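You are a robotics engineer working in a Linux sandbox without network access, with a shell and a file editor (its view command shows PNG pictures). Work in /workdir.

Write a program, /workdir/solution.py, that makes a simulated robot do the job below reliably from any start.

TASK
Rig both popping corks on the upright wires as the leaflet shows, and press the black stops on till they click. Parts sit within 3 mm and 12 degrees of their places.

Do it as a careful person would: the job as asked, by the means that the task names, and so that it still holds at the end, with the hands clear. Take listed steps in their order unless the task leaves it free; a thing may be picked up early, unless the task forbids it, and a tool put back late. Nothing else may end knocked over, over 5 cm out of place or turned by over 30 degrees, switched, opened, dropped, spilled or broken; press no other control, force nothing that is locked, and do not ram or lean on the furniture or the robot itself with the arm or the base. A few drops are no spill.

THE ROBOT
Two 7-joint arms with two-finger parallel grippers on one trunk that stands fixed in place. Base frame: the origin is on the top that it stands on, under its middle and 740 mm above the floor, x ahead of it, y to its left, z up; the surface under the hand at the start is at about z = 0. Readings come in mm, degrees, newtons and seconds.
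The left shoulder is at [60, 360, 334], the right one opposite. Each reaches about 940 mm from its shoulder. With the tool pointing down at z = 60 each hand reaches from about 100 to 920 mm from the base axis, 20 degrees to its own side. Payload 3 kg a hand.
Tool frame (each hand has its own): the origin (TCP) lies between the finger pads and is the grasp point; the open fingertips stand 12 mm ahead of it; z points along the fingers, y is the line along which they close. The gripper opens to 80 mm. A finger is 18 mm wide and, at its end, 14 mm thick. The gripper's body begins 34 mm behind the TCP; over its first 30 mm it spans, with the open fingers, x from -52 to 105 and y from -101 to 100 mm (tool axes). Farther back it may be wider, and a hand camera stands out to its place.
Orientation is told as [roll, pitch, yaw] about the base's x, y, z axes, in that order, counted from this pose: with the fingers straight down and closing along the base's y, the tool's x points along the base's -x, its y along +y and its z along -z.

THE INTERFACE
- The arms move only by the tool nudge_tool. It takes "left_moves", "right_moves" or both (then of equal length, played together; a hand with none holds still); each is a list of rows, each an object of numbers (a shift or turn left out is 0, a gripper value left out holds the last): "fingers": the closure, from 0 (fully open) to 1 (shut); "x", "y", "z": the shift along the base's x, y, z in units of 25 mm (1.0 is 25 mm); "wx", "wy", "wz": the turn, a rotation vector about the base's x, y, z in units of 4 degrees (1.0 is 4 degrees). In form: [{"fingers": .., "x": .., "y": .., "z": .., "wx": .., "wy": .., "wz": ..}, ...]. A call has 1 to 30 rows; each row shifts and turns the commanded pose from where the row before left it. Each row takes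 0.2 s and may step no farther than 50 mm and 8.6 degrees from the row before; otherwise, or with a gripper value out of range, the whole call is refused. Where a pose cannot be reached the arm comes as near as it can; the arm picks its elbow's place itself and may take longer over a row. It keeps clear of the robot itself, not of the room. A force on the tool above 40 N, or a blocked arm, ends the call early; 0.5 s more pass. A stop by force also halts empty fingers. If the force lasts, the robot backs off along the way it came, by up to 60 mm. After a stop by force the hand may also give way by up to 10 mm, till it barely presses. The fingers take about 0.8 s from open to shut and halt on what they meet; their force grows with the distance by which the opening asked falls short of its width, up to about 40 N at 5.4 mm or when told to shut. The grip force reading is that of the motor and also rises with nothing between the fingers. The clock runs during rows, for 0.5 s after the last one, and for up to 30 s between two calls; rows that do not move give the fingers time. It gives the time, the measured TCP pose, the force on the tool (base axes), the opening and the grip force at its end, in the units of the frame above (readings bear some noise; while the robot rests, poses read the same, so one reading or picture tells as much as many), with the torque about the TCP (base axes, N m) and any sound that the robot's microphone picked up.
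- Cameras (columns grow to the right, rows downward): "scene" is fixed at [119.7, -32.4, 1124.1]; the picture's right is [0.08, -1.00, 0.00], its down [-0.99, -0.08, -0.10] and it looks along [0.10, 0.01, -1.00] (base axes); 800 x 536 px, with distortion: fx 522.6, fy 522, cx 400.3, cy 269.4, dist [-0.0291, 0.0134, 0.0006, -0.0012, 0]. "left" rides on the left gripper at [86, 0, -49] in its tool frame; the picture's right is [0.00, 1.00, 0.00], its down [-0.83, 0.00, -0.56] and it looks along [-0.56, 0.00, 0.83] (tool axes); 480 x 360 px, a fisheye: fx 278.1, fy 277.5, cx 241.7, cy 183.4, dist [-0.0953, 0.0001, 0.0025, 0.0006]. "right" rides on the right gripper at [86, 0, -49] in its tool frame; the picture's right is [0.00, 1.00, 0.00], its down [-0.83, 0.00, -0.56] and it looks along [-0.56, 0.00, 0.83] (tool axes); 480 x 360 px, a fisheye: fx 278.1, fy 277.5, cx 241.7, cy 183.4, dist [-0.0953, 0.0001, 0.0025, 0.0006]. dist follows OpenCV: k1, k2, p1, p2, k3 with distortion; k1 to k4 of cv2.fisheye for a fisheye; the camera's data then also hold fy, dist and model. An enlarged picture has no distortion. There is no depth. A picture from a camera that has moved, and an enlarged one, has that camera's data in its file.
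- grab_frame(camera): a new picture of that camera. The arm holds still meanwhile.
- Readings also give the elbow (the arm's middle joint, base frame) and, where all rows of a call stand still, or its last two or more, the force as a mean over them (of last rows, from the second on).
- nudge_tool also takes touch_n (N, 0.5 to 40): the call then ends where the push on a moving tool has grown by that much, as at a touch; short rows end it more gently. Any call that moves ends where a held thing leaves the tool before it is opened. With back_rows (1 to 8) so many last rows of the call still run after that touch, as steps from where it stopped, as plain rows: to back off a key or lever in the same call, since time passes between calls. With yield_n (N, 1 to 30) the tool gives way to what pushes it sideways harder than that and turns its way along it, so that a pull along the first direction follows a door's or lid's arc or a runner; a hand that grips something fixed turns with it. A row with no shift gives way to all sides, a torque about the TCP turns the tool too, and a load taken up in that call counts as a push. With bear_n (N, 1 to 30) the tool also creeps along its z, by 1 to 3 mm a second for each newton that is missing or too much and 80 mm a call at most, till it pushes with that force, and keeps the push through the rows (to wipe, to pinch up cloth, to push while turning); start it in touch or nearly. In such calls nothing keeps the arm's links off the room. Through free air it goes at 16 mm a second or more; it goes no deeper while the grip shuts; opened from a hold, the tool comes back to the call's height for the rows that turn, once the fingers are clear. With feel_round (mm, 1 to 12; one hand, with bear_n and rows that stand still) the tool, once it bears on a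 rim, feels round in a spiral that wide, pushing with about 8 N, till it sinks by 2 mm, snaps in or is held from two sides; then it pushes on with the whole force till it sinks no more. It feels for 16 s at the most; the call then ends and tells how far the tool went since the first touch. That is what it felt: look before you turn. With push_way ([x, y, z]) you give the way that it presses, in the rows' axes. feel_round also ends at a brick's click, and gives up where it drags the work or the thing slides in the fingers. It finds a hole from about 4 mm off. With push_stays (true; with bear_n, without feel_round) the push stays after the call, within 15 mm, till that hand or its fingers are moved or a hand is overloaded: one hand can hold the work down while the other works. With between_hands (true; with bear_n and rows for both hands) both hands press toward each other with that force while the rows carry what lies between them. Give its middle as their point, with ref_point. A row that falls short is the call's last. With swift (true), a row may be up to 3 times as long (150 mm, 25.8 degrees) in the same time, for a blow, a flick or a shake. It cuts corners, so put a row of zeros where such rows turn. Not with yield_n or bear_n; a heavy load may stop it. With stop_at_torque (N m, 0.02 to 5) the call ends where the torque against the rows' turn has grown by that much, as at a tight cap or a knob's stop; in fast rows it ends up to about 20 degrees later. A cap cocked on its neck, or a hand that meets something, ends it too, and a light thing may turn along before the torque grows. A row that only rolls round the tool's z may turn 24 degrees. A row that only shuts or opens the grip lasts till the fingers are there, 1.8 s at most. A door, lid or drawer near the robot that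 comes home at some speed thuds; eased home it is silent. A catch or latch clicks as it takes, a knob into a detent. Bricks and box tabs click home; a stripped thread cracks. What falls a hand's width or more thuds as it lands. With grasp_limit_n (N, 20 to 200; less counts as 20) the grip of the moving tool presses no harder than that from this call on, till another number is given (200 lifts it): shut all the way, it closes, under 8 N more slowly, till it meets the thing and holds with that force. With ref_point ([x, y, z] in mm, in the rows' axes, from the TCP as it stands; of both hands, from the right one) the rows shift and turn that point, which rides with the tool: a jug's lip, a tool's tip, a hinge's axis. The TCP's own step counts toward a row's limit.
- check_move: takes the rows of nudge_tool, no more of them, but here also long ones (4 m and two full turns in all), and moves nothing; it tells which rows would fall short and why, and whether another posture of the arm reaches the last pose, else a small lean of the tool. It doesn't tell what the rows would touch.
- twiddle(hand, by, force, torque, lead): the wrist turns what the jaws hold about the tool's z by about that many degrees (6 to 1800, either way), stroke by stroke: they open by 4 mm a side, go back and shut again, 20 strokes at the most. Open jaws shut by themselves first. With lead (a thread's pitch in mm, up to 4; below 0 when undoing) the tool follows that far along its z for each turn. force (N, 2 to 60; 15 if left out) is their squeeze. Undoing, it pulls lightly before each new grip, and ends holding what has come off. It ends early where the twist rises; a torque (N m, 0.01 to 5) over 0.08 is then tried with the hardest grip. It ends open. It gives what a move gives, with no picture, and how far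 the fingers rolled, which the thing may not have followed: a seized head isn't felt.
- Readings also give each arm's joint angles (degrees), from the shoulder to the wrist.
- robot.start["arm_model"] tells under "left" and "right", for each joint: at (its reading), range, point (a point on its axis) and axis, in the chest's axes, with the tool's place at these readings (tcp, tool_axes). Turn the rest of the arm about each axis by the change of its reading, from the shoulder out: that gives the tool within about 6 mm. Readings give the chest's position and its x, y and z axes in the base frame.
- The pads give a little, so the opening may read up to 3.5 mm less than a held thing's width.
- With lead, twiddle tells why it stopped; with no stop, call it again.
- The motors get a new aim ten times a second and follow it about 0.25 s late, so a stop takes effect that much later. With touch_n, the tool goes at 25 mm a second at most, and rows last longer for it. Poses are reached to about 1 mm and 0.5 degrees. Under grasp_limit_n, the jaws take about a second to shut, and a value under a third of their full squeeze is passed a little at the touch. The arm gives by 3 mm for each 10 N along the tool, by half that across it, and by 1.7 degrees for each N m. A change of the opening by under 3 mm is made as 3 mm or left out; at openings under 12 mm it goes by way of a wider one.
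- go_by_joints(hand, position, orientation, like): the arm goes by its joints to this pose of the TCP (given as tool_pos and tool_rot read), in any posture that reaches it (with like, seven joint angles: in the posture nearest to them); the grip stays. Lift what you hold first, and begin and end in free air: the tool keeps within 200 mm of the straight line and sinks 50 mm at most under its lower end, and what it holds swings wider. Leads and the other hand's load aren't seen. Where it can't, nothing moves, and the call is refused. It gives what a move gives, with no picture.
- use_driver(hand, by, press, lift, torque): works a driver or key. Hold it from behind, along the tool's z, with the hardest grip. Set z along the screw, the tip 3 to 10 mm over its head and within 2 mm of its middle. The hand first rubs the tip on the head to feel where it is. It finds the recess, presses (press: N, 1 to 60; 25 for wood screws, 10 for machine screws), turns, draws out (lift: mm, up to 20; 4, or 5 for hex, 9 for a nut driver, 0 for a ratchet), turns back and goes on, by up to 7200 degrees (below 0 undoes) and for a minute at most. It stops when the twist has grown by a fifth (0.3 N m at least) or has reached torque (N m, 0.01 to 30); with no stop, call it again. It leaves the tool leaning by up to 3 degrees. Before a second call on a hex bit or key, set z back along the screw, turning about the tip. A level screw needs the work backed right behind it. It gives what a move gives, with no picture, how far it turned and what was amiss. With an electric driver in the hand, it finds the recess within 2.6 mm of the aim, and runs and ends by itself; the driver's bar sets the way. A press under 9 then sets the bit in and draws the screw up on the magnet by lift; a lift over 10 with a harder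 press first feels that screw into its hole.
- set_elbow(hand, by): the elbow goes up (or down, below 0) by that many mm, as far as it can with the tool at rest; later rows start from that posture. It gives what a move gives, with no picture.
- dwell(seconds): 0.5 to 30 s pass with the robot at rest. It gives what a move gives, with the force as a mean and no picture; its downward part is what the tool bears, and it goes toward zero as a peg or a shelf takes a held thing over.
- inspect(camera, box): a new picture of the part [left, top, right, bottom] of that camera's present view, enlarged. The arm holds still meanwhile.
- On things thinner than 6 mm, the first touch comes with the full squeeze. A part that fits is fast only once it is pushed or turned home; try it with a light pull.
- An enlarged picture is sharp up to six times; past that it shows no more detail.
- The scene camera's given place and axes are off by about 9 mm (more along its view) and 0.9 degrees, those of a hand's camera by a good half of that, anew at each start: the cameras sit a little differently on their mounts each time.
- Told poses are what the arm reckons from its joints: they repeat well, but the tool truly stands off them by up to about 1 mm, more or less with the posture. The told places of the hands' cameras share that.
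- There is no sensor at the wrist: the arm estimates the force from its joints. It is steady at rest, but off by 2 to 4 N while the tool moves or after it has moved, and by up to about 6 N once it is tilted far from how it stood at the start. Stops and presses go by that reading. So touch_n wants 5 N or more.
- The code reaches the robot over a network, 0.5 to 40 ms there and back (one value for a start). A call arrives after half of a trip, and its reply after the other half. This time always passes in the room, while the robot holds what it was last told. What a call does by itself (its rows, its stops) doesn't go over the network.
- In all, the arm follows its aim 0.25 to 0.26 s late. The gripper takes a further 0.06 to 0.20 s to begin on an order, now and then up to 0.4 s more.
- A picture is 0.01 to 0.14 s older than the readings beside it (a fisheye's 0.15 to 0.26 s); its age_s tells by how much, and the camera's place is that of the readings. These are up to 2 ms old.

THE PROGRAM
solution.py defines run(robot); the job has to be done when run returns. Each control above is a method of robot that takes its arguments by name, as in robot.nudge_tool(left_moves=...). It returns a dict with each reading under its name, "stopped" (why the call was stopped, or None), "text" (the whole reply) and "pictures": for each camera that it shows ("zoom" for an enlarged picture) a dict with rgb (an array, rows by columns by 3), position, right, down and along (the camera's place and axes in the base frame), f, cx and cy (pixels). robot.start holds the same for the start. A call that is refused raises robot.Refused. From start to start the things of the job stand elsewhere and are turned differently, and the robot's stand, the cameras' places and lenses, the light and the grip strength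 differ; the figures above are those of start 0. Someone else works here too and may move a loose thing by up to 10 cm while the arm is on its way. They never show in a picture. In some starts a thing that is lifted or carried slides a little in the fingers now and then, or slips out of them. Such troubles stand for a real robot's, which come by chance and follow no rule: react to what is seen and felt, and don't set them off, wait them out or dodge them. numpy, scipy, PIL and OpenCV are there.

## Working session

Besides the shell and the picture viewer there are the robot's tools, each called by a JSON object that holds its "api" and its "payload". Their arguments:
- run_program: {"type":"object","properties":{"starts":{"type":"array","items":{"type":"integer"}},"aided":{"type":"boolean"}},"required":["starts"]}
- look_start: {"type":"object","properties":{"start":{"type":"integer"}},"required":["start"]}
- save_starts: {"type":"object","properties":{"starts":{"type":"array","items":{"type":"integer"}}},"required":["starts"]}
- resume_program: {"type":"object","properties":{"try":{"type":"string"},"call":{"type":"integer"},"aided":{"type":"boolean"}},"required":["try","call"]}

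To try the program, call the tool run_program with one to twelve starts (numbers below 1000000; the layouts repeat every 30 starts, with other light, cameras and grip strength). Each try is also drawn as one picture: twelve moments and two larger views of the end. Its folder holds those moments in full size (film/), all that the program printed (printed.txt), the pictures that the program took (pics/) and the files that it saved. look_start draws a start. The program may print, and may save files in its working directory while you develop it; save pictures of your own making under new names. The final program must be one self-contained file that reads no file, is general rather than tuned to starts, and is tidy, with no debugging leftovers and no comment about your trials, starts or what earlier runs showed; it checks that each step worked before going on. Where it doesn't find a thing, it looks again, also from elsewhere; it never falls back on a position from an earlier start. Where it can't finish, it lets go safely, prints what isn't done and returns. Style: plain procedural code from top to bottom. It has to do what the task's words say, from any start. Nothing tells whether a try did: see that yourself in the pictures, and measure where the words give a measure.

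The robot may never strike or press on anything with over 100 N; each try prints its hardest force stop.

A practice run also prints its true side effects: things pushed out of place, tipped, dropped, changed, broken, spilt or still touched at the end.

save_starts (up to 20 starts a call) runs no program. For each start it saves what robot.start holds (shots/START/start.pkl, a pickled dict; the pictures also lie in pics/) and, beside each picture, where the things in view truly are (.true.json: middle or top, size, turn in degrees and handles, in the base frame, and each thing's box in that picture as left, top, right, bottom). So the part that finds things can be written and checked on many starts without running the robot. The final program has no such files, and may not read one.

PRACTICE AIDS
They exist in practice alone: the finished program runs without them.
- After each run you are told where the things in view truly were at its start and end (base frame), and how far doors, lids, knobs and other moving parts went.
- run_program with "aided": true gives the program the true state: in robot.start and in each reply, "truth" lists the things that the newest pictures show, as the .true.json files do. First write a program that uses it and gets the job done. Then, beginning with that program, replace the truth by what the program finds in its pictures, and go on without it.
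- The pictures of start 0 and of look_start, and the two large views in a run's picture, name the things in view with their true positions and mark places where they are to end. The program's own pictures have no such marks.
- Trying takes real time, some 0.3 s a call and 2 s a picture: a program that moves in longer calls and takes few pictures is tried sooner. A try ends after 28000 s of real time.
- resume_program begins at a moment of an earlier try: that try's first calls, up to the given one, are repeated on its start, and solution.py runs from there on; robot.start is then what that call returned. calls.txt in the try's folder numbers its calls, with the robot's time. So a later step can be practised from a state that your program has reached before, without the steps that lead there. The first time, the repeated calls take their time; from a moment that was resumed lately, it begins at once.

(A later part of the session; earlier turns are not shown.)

```bash
cd /workdir && wc -l src/*.py && cat src/a_core.py src/b_fit.py
```

```text
  204 src/a_core.py
  107 src/b_fit.py
  148 src/c_things.py
  184 src/d_see.py
  275 src/e_plan.py
  205 src/f_setup.py
  304 src/g_act.py
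   38 src/z_dev.py
 1465 total
"""Rig both popping corks on the upright wires, in the order that the leaflet shows.

Lengths are in mm and angles in degrees, in the base frame. A tool pose is [x, y, z, yaw, pitch]:
the jaws always close along a level line. A part's pose is its middle and its axis (foot to top).
"""
import itertools

import cv2
import numpy as np
from scipy.optimize import least_squares
from scipy.spatial.transform import Rotation

SIDE = {'left': 1, 'right': -1}
OTHER = {'left': 'right', 'right': 'left'}
UP = np.array([0., 0., 1.])
FINGERS_DOWN = np.diag([-1., 1., -1.])
CIRCLE = np.array([[np.cos(a), np.sin(a), 0.] for a in np.radians(range(0, 360, 10))])

# The hand camera as told, in tool axes: its place, and its right, down and along as columns.
CAMERA_AT = np.array([86., 0., -49.])
CAMERA_AXES = np.array([[0, 1, 0], [-.8273, 0, -.5618], [-.5618, 0, .8273]]).T

job = {}  # all that is known about the robot and the table during one run


class Setback(Exception):
    """A step didn't go as planned, and may be tried anew."""


class Impasse(Exception):
    """The job can't go on."""


# ---------------------------------------------------------------- geometry

def unit(v):
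    return v / np.linalg.norm(v, axis=-1, keepdims=True)


def heading(yaw):
    """The level unit vector at this angle from the base's x."""
    return np.array([np.cos(np.radians(yaw)), np.sin(np.radians(yaw)), 0.])


def bearing(v):
    return np.degrees(np.arctan2(v[1], v[0]))


def turned(yaw, pitch=0.):
    """The matrix that pitches about y and then yaws about z."""
    c, s, cp, sp = np.cos(np.radians(yaw)), np.sin(np.radians(yaw)), np.cos(np.radians(pitch)), np.sin(np.radians(pitch))
    return np.array([[c * cp, -s, c * sp], [s * cp, c, s * sp], [-sp, 0., cp]])


def axes_along(axis):
    """Some set of axes whose third is this one."""
    side = unit(np.cross(axis, [.3, .5, .8]))
    return np.column_stack([side, np.cross(axis, side), axis])


def tool_axes(pose):
    return turned(pose[3], pose[4]) @ FINGERS_DOWN


def shifted(pose, by):
    return np.r_[pose[:3] + by, pose[3:]]


def between(start, end, step, turn):
    """Evenly spaced poses that lead from start to end, the end included."""
    change = end - start
    count = int(np.ceil(max(np.linalg.norm(change[:3]) / step, np.linalg.norm(change[3:]) / turn, 1)))
    return [start + change * k / count for k in range(1, count + 1)]


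def along_path(start, poses, step, turn):
    return [p for a, b in zip([start, *poses], poses) for p in between(a, b, step, turn)]


# ---------------------------------------------------------------- moving

def measured(hand):
    """The tool's place and axes by the last readings."""
    reply = job['reply']
    axes = Rotation.from_euler('xyz', reply[hand + '_tool_rot'], degrees=True).as_matrix() @ FINGERS_DOWN
    return np.array(reply[hand + '_tool_pos'], float), axes


def grip_width(hand):
    return job['reply'][hand + '_grip_width']


def adopt_measured(hand):
    """Take the measured pose as the commanded one, as the robot does after a stop."""
    arm = job[hand]
    place, axes = measured(hand)
    yaw = bearing(axes[:, 1]) - 90
    yaw += 360 * round((arm['pose'][3] - yaw) / 360)
    pitch = np.degrees(np.arctan2(axes[2, 0], -axes[2, 2]))
    arm['pose'], arm['axes'] = np.r_[place, yaw, pitch], axes


def rows_for(hand, poses):
    rows, place, axes = [], job[hand]['pose'][:3], job[hand]['axes']
    for pose in poses:
        turn = Rotation.from_matrix(tool_axes(pose) @ axes.T).as_rotvec(degrees=True)
        rows.append(dict(zip(('x', 'y', 'z', 'wx', 'wy', 'wz'), np.r_[(pose[:3] - place) / 25, turn / 4].tolist())))
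        place, axes = pose[:3], tool_axes(pose)
    return rows


def move(hand, poses, step=40, width=None, **options):
    """Go through the poses, with a rest at each so as to cut no corner. Gives False where the robot stopped."""
    arm = job[hand]
    steps = along_path(arm['pose'], np.repeat(poses, 2, axis=0), step, 8) + [poses[-1]]
    for first in range(0, len(steps), 30):
        rows = rows_for(hand, steps[first:first + 30])
        if width is not None:
            rows[0]['fingers'] = 1 - width / 80
        job['reply'] = job['robot'].nudge_tool(**{hand + '_moves': rows}, **options)
        arm['pose'] = steps[first + len(rows) - 1]
        arm['axes'] = tool_axes(arm['pose'])
        place, axes = measured(hand)
        short = np.linalg.norm(place - arm['pose'][:3]) > 12 or np.abs(axes - arm['axes']).max() > .1
        if job['reply']['stopped'] or short:
            adopt_measured(hand)
            return False
    return True


def set_jaws(hand, width):
    job['reply'] = job['robot'].nudge_tool(**{hand + '_moves': [{'fingers': 1 - width / 80}]})


# ---------------------------------------------------------------- pictures

def camera_of(view, mount=None):
    """Place and axes of the view's camera. A mount shifts the told camera and turns it about the TCP."""
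    mount = job[view['hand']]['mount'] if mount is None else mount
    axes = view['axes'] @ Rotation.from_rotvec(mount[3:], degrees=True).as_matrix()
    return view['place'] + axes @ (CAMERA_AT + mount[:3]), axes @ CAMERA_AXES


def project(view, points):
    eye, axes = view['camera']
    seen = (points - eye) @ axes
    return seen[..., :2] / np.maximum(seen[..., 2:], 1.) * view['f'] + view['centre']


def rays_of(view, pixels):
    axes = view['camera'][1]
    return (np.asarray(pixels) - view['centre']) / view['f'] @ axes[:, :2].T + axes[:, 2]


def on_level(view, pixels, z):
    """Where the rays of these pixels meet the level z."""
    eye, rays = view['camera'][0], rays_of(view, pixels)
    return eye + rays * (z - eye[2]) / rays[..., 2:]


def tones_of(rgb, cast):
    """The logarithms of red over green, of green over blue and of the brightness, less the camera's cast."""
    return cv2.transform(np.log(np.float32(8) + rgb), np.array([[1, -1, 0], [0, 1, -1], [.3, .4, .3]])) - np.float32(cast)


def look(hand, point, radius):
    """An enlarged picture of what lies within the radius of the point."""
    place, axes = measured(hand)
    eye, camera = camera_of({'hand': hand, 'place': place, 'axes': axes})
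    seen = (point - eye) @ camera
    half = max(radius * np.linalg.norm(seen) / seen[2] ** 2, .14)
    ends = seen[:2] / seen[2] + [[-half, 0], [half, 0]]
    lens = job[hand]['lens']
    (left, row), (right, _) = cv2.fisheye.distortPoints(
        ends[None], np.array([[lens['f'], 0, lens['cx']], [0, lens['fy'], lens['cy']], [0, 0, 1]]), np.array(lens['dist']))[0]
    height, width = lens['rgb'].shape[:2]
    left, row = np.clip(left, 0, width - 40), np.clip(row, 10, height - 10)
    box = [int(left), int(row) - 10, int(np.clip(right, left + 40, width)), int(row) + 10]
    picture = job['robot'].inspect(camera=hand, box=box)['pictures']['zoom']
    axes = np.column_stack([picture['right'], picture['down'], picture['along']]) @ CAMERA_AXES.T
    view = {'hand': hand, 'axes': axes, 'place': picture['position'] - axes @ CAMERA_AT + job[hand]['camera_shift'],
            'tones': tones_of(picture['rgb'], job[hand]['cast']), 'width': grip_width(hand),
            'f': picture['f'], 'centre': np.array([picture['cx'], picture['cy']])}
    view['camera'] = camera_of(view)
    return view


def viewpoint(point, distance, yaw, pitch):
    """The tool pose whose camera looks straight at the point from this distance."""
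    pose = np.array([0., 0., 0., yaw, pitch])
    return shifted(pose, point - tool_axes(pose) @ (CAMERA_AT + distance * CAMERA_AXES[:, 2]))


def begin(robot):
    job.clear()
    job.update(robot=robot, reply=robot.start, tried=[], grasp=None, wires=[],
               chest=np.array(robot.start['chest position'], float))
    for hand in SIDE:
        place, axes = measured(hand)
        lens = robot.start['pictures'][hand]
        job[hand] = {'pose': np.zeros(5), 'mount': np.zeros(6), 'cast': np.zeros(3), 'lens': lens,
                     'camera_shift': place + axes @ CAMERA_AT - lens['position'],
                     'model': {name: np.array(value) for name, value in robot.start['arm_model'][hand].items()}}
        adopt_measured(hand)


# ---------------------------------------------------------------- fitting shapes to edges
# A model takes a view and some numbers and gives pixels on the shape's edges, their normals and weights.

EDGE_CHANNELS = np.array([[1.8, 1.8, 0], [.6, -.6, 0], [0, 0, .8]])  # colour counts more than shade


def edge_strength(view, pixels, normals, blur):
    """From 0 to 1: how strongly the colour changes along the normals, and not across them."""
    slopes = view.setdefault('slopes', {})
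    if blur not in slopes:
        smooth = cv2.GaussianBlur(cv2.transform(view['tones'], EDGE_CHANNELS), (0, 0), blur)
        slopes[blur] = [cv2.Sobel(smooth, -1, dx, 1 - dx, scale=blur * .31) for dx in (1, 0)]
    gx, gy = (cv2.remap(slope, pixels.astype(np.float32), None, cv2.INTER_LINEAR) for slope in slopes[blur])
    nx, ny = normals.astype(np.float32).T[..., None]
    along, across = (np.sqrt(np.einsum('ijk,ijk->ij', g, g)) for g in (gx * nx + gy * ny, gy * nx - gx * ny))
    clear = np.maximum(along - across, 0)
    return clear ** 1.5 / (clear ** 1.5 + .1)


def normals_of(steps):
    return unit(steps)[:, ::-1] * [1, -1]


def joined(edges):
    return tuple(np.concatenate(column) for column in zip(*edges))


def line_edges(view, starts, ends, count):
    a, b = project(view, np.array(starts)), project(view, np.array(ends))
    pixels = (a[:, None] + (b - a)[:, None] * np.linspace(0, 1, count)[:, None]).reshape(-1, 2)
    return pixels, np.repeat(normals_of(b - a), count, axis=0), np.ones(len(pixels))


def ring_edges(view, points, weights):
    pixels = project(view, points)
    return pixels, normals_of(np.roll(pixels, 1, 0) - np.roll(pixels, -1, 0)), weights


def outline_edges(view, points, count):
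    """The outline of the convex body that these points span."""
    pixels = project(view, points)
    middle = pixels.mean(0)
    corners = pixels[cv2.convexHull(pixels.astype(np.float32), returnPoints=False)[:, 0]] - middle
    normals = normals_of(np.roll(corners, -1, 0) - corners)
    angles = np.linspace(0, 2 * np.pi, count, endpoint=False)
    rays = np.column_stack([np.cos(angles), np.sin(angles)])
    nearness = rays @ normals.T / (normals * corners).sum(1)
    return middle + rays / nearness.max(1)[:, None], normals[nearness.argmax(1)], np.ones(count)


def match_of(strength, weights):
    """About 1 for a whole outline and 0 for none; the lesser edges add to it or take from it."""
    return .5 + (np.minimum(strength / .6, .85 + strength * .2) - .5) @ weights / (weights == 1).sum()


def best_shift(view, edges, reach):
    """The match at the best shift of the edges in the picture, up to reach pixels, and that shift."""
    pixels, normals, weights = (column[edges[2] > 0] for column in edges)
    step = max(2, round(reach / 12))
    ticks = np.arange(-round(reach / step), round(reach / step) + 1) * step
    shifts = np.stack(np.meshgrid(ticks, ticks), -1).reshape(-1, 2)
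    scores = match_of(edge_strength(view, pixels + shifts[:, None], normals, step * .6), weights)
    return scores.max(), shifts[scores.argmax()]


def match(views, model, numbers):
    """The match of the model in the worst of the views."""
    edges = [model(view, numbers) for view in views]
    return min(match_of(edge_strength(view, p[None], n, 1.2)[0], w) for view, (p, n, w) in zip(views, edges))


def refine(views, model, guess, spread, shifts, reach):
    """Pull the model onto the nearest edges. The spread tells how far each number may be from its guess."""
    change, ones = np.zeros(len(guess)), np.eye(len(guess))
    for stage, near in enumerate(np.geomspace(reach, 2, 5)):
        numbers, offsets, slopes, misses, trust = guess + change * spread, np.linspace(-near, near, 33), [], [], []
        for view, shift in zip(views, shifts):
            pixels, normals, weights = model(view, numbers)
            shift = shift * (stage == 0)
            strength = edge_strength(view, pixels + shift + offsets[:, None, None] * normals, normals, 1.2)
            misses.append(normals @ shift + offsets[(strength * (1 - .2 * (offsets[:, None] / near) ** 2)).argmax(0)])
            trust.append(weights * strength.max(0) ** 2 / 2)
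            slopes.append([((model(view, numbers + nudge * spread / 100)[0] - pixels) * normals).sum(1) * 100 for nudge in ones])
        slopes, misses, trust = np.hstack(slopes), np.hstack(misses), np.hstack(trust)
        left = 0
        for _ in range(4):
            weighed = slopes * trust / (1 + (4 * left / near) ** 2)
            step = np.linalg.solve(weighed @ slopes.T + ones, weighed @ misses - change)
            left = misses - step @ slopes
        change += step
    return guess + change * spread


def fit(views, model, guesses, reach, tries=3):
    """Seek the model within reach pixels of the guesses, which are pairs of numbers and their spreads.

    Gives pairs of match and numbers, the best first.
    """
    sought = []
    for guess, spread in np.array(guesses, float):
        scores, shifts = zip(*(best_shift(view, model(view, guess), reach) for view in views))
        sought.append((sum(scores), guess, spread, shifts))
    sought.sort(key=lambda entry: -entry[0])
    results = [refine(views, model, *entry[1:], 4 + reach / 10) for entry in sought[:tries]]
    return sorted(((match(views, model, numbers), numbers) for numbers in results), key=lambda entry: -entry[0])
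```

```bash
cd /workdir && cat src/c_things.py src/d_see.py
```

```text
# ---------------------------------------------------------------- the things of the job

def barrel(*half):
    return [(-along, radius) for along, radius in half[::-1]] + list(half)


def part_kind(profile, hole, colour, tilt=90, grip=0, **more):
    """A part is a body of revolution. Its profile has pairs of height over its middle and radius.

    Its rings are the edges inside its outline: height, radius and the end that they face (0: the side).
    tilt is that of its axis when it lies, and grip the height over its middle at which it is held.
    """
    half = -profile[0][0]
    return {'profile': np.array(profile, float), 'half': half, 'radius': max(radius for _, radius in profile),
            'rings': [(-half, hole, -1)] + more.pop('rings', [(half, hole, 1)]), 'colour': colour,
            'tilt': tilt, 'grip': grip, 'either_way': profile == barrel(*profile[len(profile) // 2:]), **more}


BEAD = barrel((4, 7), (6, 6.3), (7, 4.8))
KINDS = {
    'egg weight': part_kind(barrel((7.5, 7.5), (9.8, 6.8), (11, 5.2)), 3.4, 'grey'),
    'brass bead': part_kind(barrel((3.5, 6.7), (5.5, 6.1), (6.5, 4.7)), 3.4, 'brass'),
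    'red bead': part_kind(BEAD, 3.4, 'red'),
    'blue bead': part_kind(BEAD, 3.4, 'blue'),
    'orange cork': part_kind([(-33, 9.5), (-26, 12.5), (-10.5, 17.6), (2, 19.5), (13, 20.4), (24, 20.4), (33, 19.6)],
                             4, 'orange', tilt=82, grip=19, rings=[(-10.7, 17.6, 0), (33, 19.6, 1), (29, 2.8, 1)]),
    'green cork': part_kind([(-33, 9.3), (-26, 15), (-10, 19), (2, 19.3), (14, 18.4), (25, 15), (33, 9.1)],
                            4, 'green', grip=2, rings=[(-9.8, 19, 0), (33, 9.1, 1), (33, 2.7, 1)]),
    'black stop': part_kind([(-11, 5.4), (-10, 6.45), (3.4, 6.45), (6.5, 3.7)], 3.4, 'grey', grip=-3,
                            rings=[(-.1, 6.45, 0)], knob=np.array([(8.7, 2.4), (9.4, 3.15), (10.4, 3.15), (11, 2.5)])),
}

# The leaflet's steps, each with what goes on the wire by the orange dot and on the wire by the green dot.
STEPS = [('egg weight', 'egg weight'), ('brass bead', 'brass bead'), ('orange cork', 'green cork'),
         ('red bead', 'blue bead'), ('black stop', 'black stop')]

# Colours by the logarithms of red over green (a) and of green over blue (b).
COLOURS = {
    'red': lambda a, b: (a > .5) & (b < .15),
    'orange': lambda a, b: (a > .38) & (b > .15),
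    'green': lambda a, b: (a < -.15) & (b > .45),
    'blue': lambda a, b: (b < -.35) & (a < .1),
    'brass': lambda a, b: (b - a > .33) & (a > -.15),
    'grey': lambda a, b: (np.abs(a + b) < .17) & (np.abs(a - b) < .15),
}

STAND_TOP, COLLAR_TOP, WIRE_TOP, WIRE_RADIUS, STOP_DEPTH, BOARD_TOP = 22, 50, 192, 1.5, 10, 10
STAND_HALF, BOARD_HALF, LEAFLET_HALF = np.array([35, 85]), np.array([100, 75]), 210
WIRES_ON_STAND = np.array([[0, 50, 0], [0, -50, 0]])
DOTS_ON_STAND = WIRES_ON_STAND + [-23, 0, STAND_TOP]


def placed(thing, points):
    """Points of a thing that stands at [x, y, yaw], in the base frame."""
    return np.array(points) @ turned(thing[2]).T + [thing[0], thing[1], 0]


def covers(thing, half, point):
    return (np.abs((point - placed(thing, [0, 0, 0])) @ turned(thing[2]))[:2] < half).all()


def support_under(point):
    if covers(job['stand'], STAND_HALF + 2, point):
        return STAND_TOP
    return BOARD_TOP * any(covers(board, BOARD_HALF + 3, point) for board in job['boards'])


def surface(part, profile):
    """Rings of points on the part, one for each pair of the profile."""
    return part['middle'] + (profile[:, None, :1] * UP + profile[:, None, 1:] * CIRCLE) @ axes_along(part['axis']).T


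def upright(part):
    return abs(part['axis'][2]) > .7


def on_wire(wire, kind):
    """The part of this kind where it is to end, as the next on the wire."""
    foot = WIRE_TOP - STOP_DEPTH if kind == 'black stop' else stack_top(wire)
    return {'kind': kind, 'middle': wire['foot'] + UP * (foot + KINDS[kind]['half']), 'axis': UP}


def stack_top(wire):
    return COLLAR_TOP + sum(2 * KINDS[part['kind']]['half'] for part in wire['parts'])


# ---------------------------------------------------------------- what is in the way

def solid(middle, half, axes=np.eye(3), radius=0):
    """A box whose edges along its third axis are padded by the radius; a cylinder is a padded line."""
    return np.r_[middle, half, radius, axes.ravel()]


def rod(start, end, radius):
    start, end = np.array(start, float), np.array(end, float)
    return solid((start + end) / 2, [0, 0, np.linalg.norm(end - start) / 2], axes_along(unit(end - start)), radius)


def block(thing, half, top, at=(0, 0)):
    return solid(placed(thing, [*at, top / 2]), [*half, top / 2], turned(thing[2]))


def part_solid(part):
    kind = KINDS[part['kind']]
    return solid(part['middle'], [0, 0, kind['half']], axes_along(part['axis']), kind['radius'])


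def gaps(points, solids):
    """How far each point is from the nearest of the solids."""
    solids = np.array(solids)
    axes = solids[:, 7:].reshape(-1, 3, 3)
    x, y, z = (np.maximum(np.abs(points @ axes[:, :, k].T - (solids[:, :3] * axes[:, :, k]).sum(1)) - solids[:, 3 + k], 0)
               for k in range(3))
    return np.sqrt((np.maximum(np.sqrt(x * x + y * y) - solids[:, 6], 0) ** 2 + z * z).min(-1))


def tall_solids():
    """The robot's fixed parts, the leaflet, and the stand with what is on it."""
    solids = [rod([0, 0, 0], [0, 0, 90], 52), solid([-25, 0, 97], [105, 28, 14]), rod([0, 0, 100], [-230, 0, 800], 25)]
    for y in (360, -360):
        solids += [solid([-12, y, 8], [82, 94, 8]), solid([-25, y, 35], [70, 83, 35]), rod([60, y, 0], [60, y, 70], 74),
                   rod([60, y, 70], [60, y, 334], 68), rod([60, y - 130, 325], [60, y + 130, 325], 75)]
    leaflet, stand = job['leaflet'], job['stand']
    leaning = turned(leaflet[2], 27)
    solids += [solid(placed(leaflet, [0, 0, 0]) + leaning @ [57, 0, 150], [60, LEAFLET_HALF + 5, 150], leaning),
               block(leaflet, (35, LEAFLET_HALF + 5), 268, (165, 0)),
               block(stand, STAND_HALF, STAND_TOP), block(stand, (11, 106), 9)]
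    for wire in job['wires']:
        solids += [rod(wire['foot'], wire['foot'] + UP * COLLAR_TOP, 10), *map(part_solid, wire['parts'])]
    return solids


def all_solids(but=None):
    """All that the hand has to keep clear of, the table first, but for one part or wire."""
    solids = [solid([0, 0, -50], [2000, 2000, 50])] + tall_solids()
    solids += [rod(wire['foot'], wire['foot'] + UP * WIRE_TOP, 3) for wire in job['wires'] if wire is not but]
    solids += [part_solid(part) for part in job['parts'] if part is not but]
    for board in job['boards']:
        solids.append(block(board, BOARD_HALF, BOARD_TOP))
        solids += [block(board, (1.5 + 2 * (x != 0), 1.5), 18, (x, y)) for x in (-68, 0, 68) for y in (-40, 40)]
    return solids


def hidden(eye, point, margin):
    """Whether a tall thing comes within the margin of the line of sight."""
    return gaps(point + np.arange(0, 250, 4)[:, None] * unit(eye - point), tall_solids()).min() < margin


# ---------------------------------------------------------------- finding things in pictures

LEAST_MATCH = .53


def score_of(part):
    return part['score']


def has_colour(tones, colour):
    return COLOURS[colour](tones[..., 0], tones[..., 1])


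def tones_at(view, points):
    return cv2.remap(view['tones'], project(view, points).astype(np.float32), None, cv2.INTER_LINEAR)


def scale_at(view, point):
    """Pixels per mm."""
    eye, axes = view['camera']
    return view['f'] / ((point - eye) @ axes[:, 2])


def middle_of(view):
    return np.array(view['tones'].shape[1::-1]) / 2


def depth_in(view, points):
    """How many pixels inside the picture's border the points are."""
    return (middle_of(view) - np.abs(project(view, points) - middle_of(view))).min(-1)


def spots(view, colour, radius):
    """The pixels at the middles of patches of this colour that have about this radius in pixels."""
    patches = has_colour(cv2.GaussianBlur(view['tones'], (0, 0), 1), colour).astype(np.float32)
    share = cv2.GaussianBlur(patches, (0, 0), radius * .7) - cv2.GaussianBlur(patches, (0, 0), radius * 2)
    highest = cv2.dilate(share, np.ones((2 * int(radius * 1.5) + 1,) * 2, np.uint8))
    return cv2.connectedComponentsWithStats(((share > .22) & (share == highest)).astype(np.uint8))[3][1:]


def part_edges(view, part):
    kind = KINDS[part['kind']]
    edges, rings = [outline_edges(view, surface(part, kind['profile']).reshape(-1, 3), 60)], np.array(kind['rings'])
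    if 'knob' in kind:
        pixels, normals, weights = outline_edges(view, surface(part, kind['knob']).reshape(-1, 3), 15)
        edges.append((pixels, normals, weights * (part['axis'] @ unit(view['camera'][0] - part['middle']) > -.75)))
    for points, end in zip(surface(part, rings[:, :2]), rings[:, 2]):
        outward = end * part['axis'] if end else unit(points - points.mean(0))
        facing = (outward * unit(view['camera'][0] - points)).sum(1)
        edges.append(ring_edges(view, points, np.clip(facing * 2 - .3, 0, .6)))
    return joined(edges)


def held_edges(view, part):
    """The edges of a part in the fingers, but for those that the pads cover."""
    pixels, normals, weights = part_edges(view, part)
    points = view['camera'][0] + rays_of(view, pixels) * view['f'] / scale_at(view, part['middle'])
    return pixels, normals, weights * (np.abs((points - view['place']) @ view['axes'][:, 1]) < view['width'] / 2 - .4)


def colour_share(view, part):
    """The share of the part's visible, coloured surface that the view shows in its colour."""
    kind = KINDS[part['kind']]
    profile = kind['profile'][kind['profile'][:, 0] > -9]
    points = surface(part, profile * [1, .8])
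    nearer = (points - part['middle']) @ unit(view['camera'][0] - part['middle']) > 0
    return (has_colour(tones_at(view, points), kind['colour']) & nearer).sum() / max(nearer.sum(), 1)


def best_part(view, part_of, guesses, reach, tries=3):
    """Fit a part within reach mm of the guesses; part_of turns the numbers into a part."""
    reach *= scale_at(view, part_of(np.array(guesses[0][0], float))['middle'])
    found = []
    for score, numbers in fit([view], lambda v, n: part_edges(v, part_of(n)), guesses, reach, tries):
        part = part_of(numbers)
        found.append(dict(part, score=score * min(1, .2 + colour_share(view, part) / .75)))
    return max(found, key=score_of)


def resting_part(view, kind, point, reach, turn, known=None):
    """The best fit of a part that stands or lies near the point; turn is the step in which yaws are tried."""
    def part_of(numbers):
        return {'kind': kind, 'middle': numbers[:3], 'axis': turned(*numbers[3:])[:, 2]}

    def guess(height, yaw, tilt):
        place = on_level(view, pixel, support_under(on_level(view, pixel, height + BOARD_TOP / 2)) + height)
        if tilt in (0, 180):
            return [*place, 0, tilt], [reach, reach, .3, .01, .01]
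        ends = [support_under(place + end * (shape['half'] + 3) * heading(yaw)) for end in (1, -1)]
        may_lean = ends[0] != ends[1] or 'cork' in kind
        return [*place, yaw, tilt], [reach, reach, 2.5 if may_lean else .3, turn, 7 if may_lean else .5]

    shape, pixel = KINDS[kind], project(view, point)
    yaws = list(range(0, 180 if shape['either_way'] else 360, turn))
    guesses = [guess(shape['half'], 0, tilt) for tilt in ((0, 180) if kind == 'orange cork' else (0,))]
    guesses += [guess(shape['radius'] - (90 - shape['tilt']) * .4, yaw, shape['tilt']) for yaw in yaws]
    found = best_part(view, part_of, guesses, reach)
    if known is None or upright(known):
        return found
    # From some sides a lying bead looks the same along and across: there, what is known of it counts.
    tilt = np.degrees(np.arccos(known['axis'][2]))
    same = best_part(view, part_of, [guess(shape['radius'], bearing(known['axis']), tilt if abs(tilt - 90) > 4 else 90)], reach)
    return same if same['score'] > found['score'] - .08 * ('checked' in known) else found


def look_alikes(colour):
    """The kinds of this colour of which a part is still loose."""
    return [kind for kind in KINDS if KINDS[kind]['colour'] == colour and still_loose(kind)]


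def parts_in(view):
    """All that may be a loose part in a wide view."""
    found, scale = [], scale_at(view, on_level(view, middle_of(view), 0))
    for colour in COLOURS:
        kinds = look_alikes(colour)
        if not kinds:
            continue
        radius = KINDS[kinds[0]]['radius']
        for pixel in spots(view, colour, radius * scale):
            point = on_level(view, pixel, radius + support_under(on_level(view, pixel, radius)))
            if depth_in(view, point) > radius * scale and abs(point[1]) < 620 and not hidden(view['camera'][0], point, 3):
                found += [resting_part(view, kind, point, 4 + radius * .8, 20) for kind in kinds]
    return [part for part in found if part['score'] > LEAST_MATCH]


def still_loose(kind):
    """How many parts of the kind aren't on a wire yet."""
    return sum(step.count(kind) for step in STEPS) - sum(p['kind'] == kind for wire in job['wires'] for p in wire['parts'])


def note_parts(found):
    """Keep the best find at each place as the loose parts, the best first."""
    job['parts'] = []
    for part in sorted(found, key=score_of, reverse=True):
        if all(gaps(part['middle'], [part_solid(other)]) > 3 for other in job['parts']):
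            job['parts'].append(part)


def plan_view(views, z):
    """The level z from above, in cells of 2 mm: their places, and 1 or -1 where they differ from the table or don't."""
    x, y = np.meshgrid(np.arange(-40, 760, 2.), np.arange(-660, 660, 2.), indexing='ij')
    points = np.dstack([x, y, np.full_like(x, z)])
    warmth, deepest = np.full(x.shape, np.nan), np.full(x.shape, 2.)
    for view in views:
        depth = depth_in(view, points)
        warmth = np.where(depth > deepest, tones_at(view, points)[..., :2].sum(-1), warmth)
        deepest = np.maximum(depth, deepest)
    return points, np.nan_to_num(np.clip((warmth + .15) * 20, -1, 1)).astype(np.float32)


def best_rectangle(points, cells, half, yaws, allowed, open_back=False):
    """The [x, y, yaw] of the rectangle that has the most marked cells inside its rim and the fewest outside."""
    ticks = np.arange(-1 - np.hypot(*half + 16) // 2, 2 + np.hypot(*half + 16) // 2) * 2
    x, y = np.meshgrid(ticks, ticks, indexing='ij')
    best = (-1, None)
    for yaw in yaws:
        local = np.dstack([x, y]) @ turned(yaw)[:2, :2]
        inside = (half - np.abs(local)).min(-1)
        stencil = np.clip(inside, -1, 1) * (np.abs(inside) < 14) * ~(open_back & (local[..., 0] > 0))
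        scores = cv2.filter2D(cells, -1, stencil / np.abs(stencil).sum(), borderType=cv2.BORDER_CONSTANT) * allowed
        if scores.max() > best[0]:
            best = scores.max(), np.r_[points.reshape(-1, 3)[scores.argmax(), :2], yaw]
    return best


def note_furniture(views):
    """Find the leaflet, by the middle of its lower edge, and the peg boards."""
    points, cells = plan_view(views, 0)
    beyond = points[..., 0] > job['stand'][0] + 100
    score, leaflet = best_rectangle(points, cells, np.array([30, LEAFLET_HALF]), range(-25, 26), beyond, open_back=True)
    if score < .3:
        raise Setback("the leaflet wasn't found")
    job['leaflet'], job['boards'] = np.r_[placed(leaflet, [-30, 0, 0])[:2], leaflet[2]], []
    points, cells = plan_view(views, BOARD_TOP)
    allowed = gaps(points, tall_solids()) > 60
    for _ in range(2):
        _, board = best_rectangle(points, cells, BOARD_HALF, range(-90, 90, 6), allowed)
        near = np.linalg.norm(points[..., :2] - board[:2], axis=-1)
        score, board = best_rectangle(points, cells, BOARD_HALF, board[2] + np.arange(-4, 5), near < 12)
        if score > .5:
            job['boards'].append(board)
        allowed &= near > 130
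```

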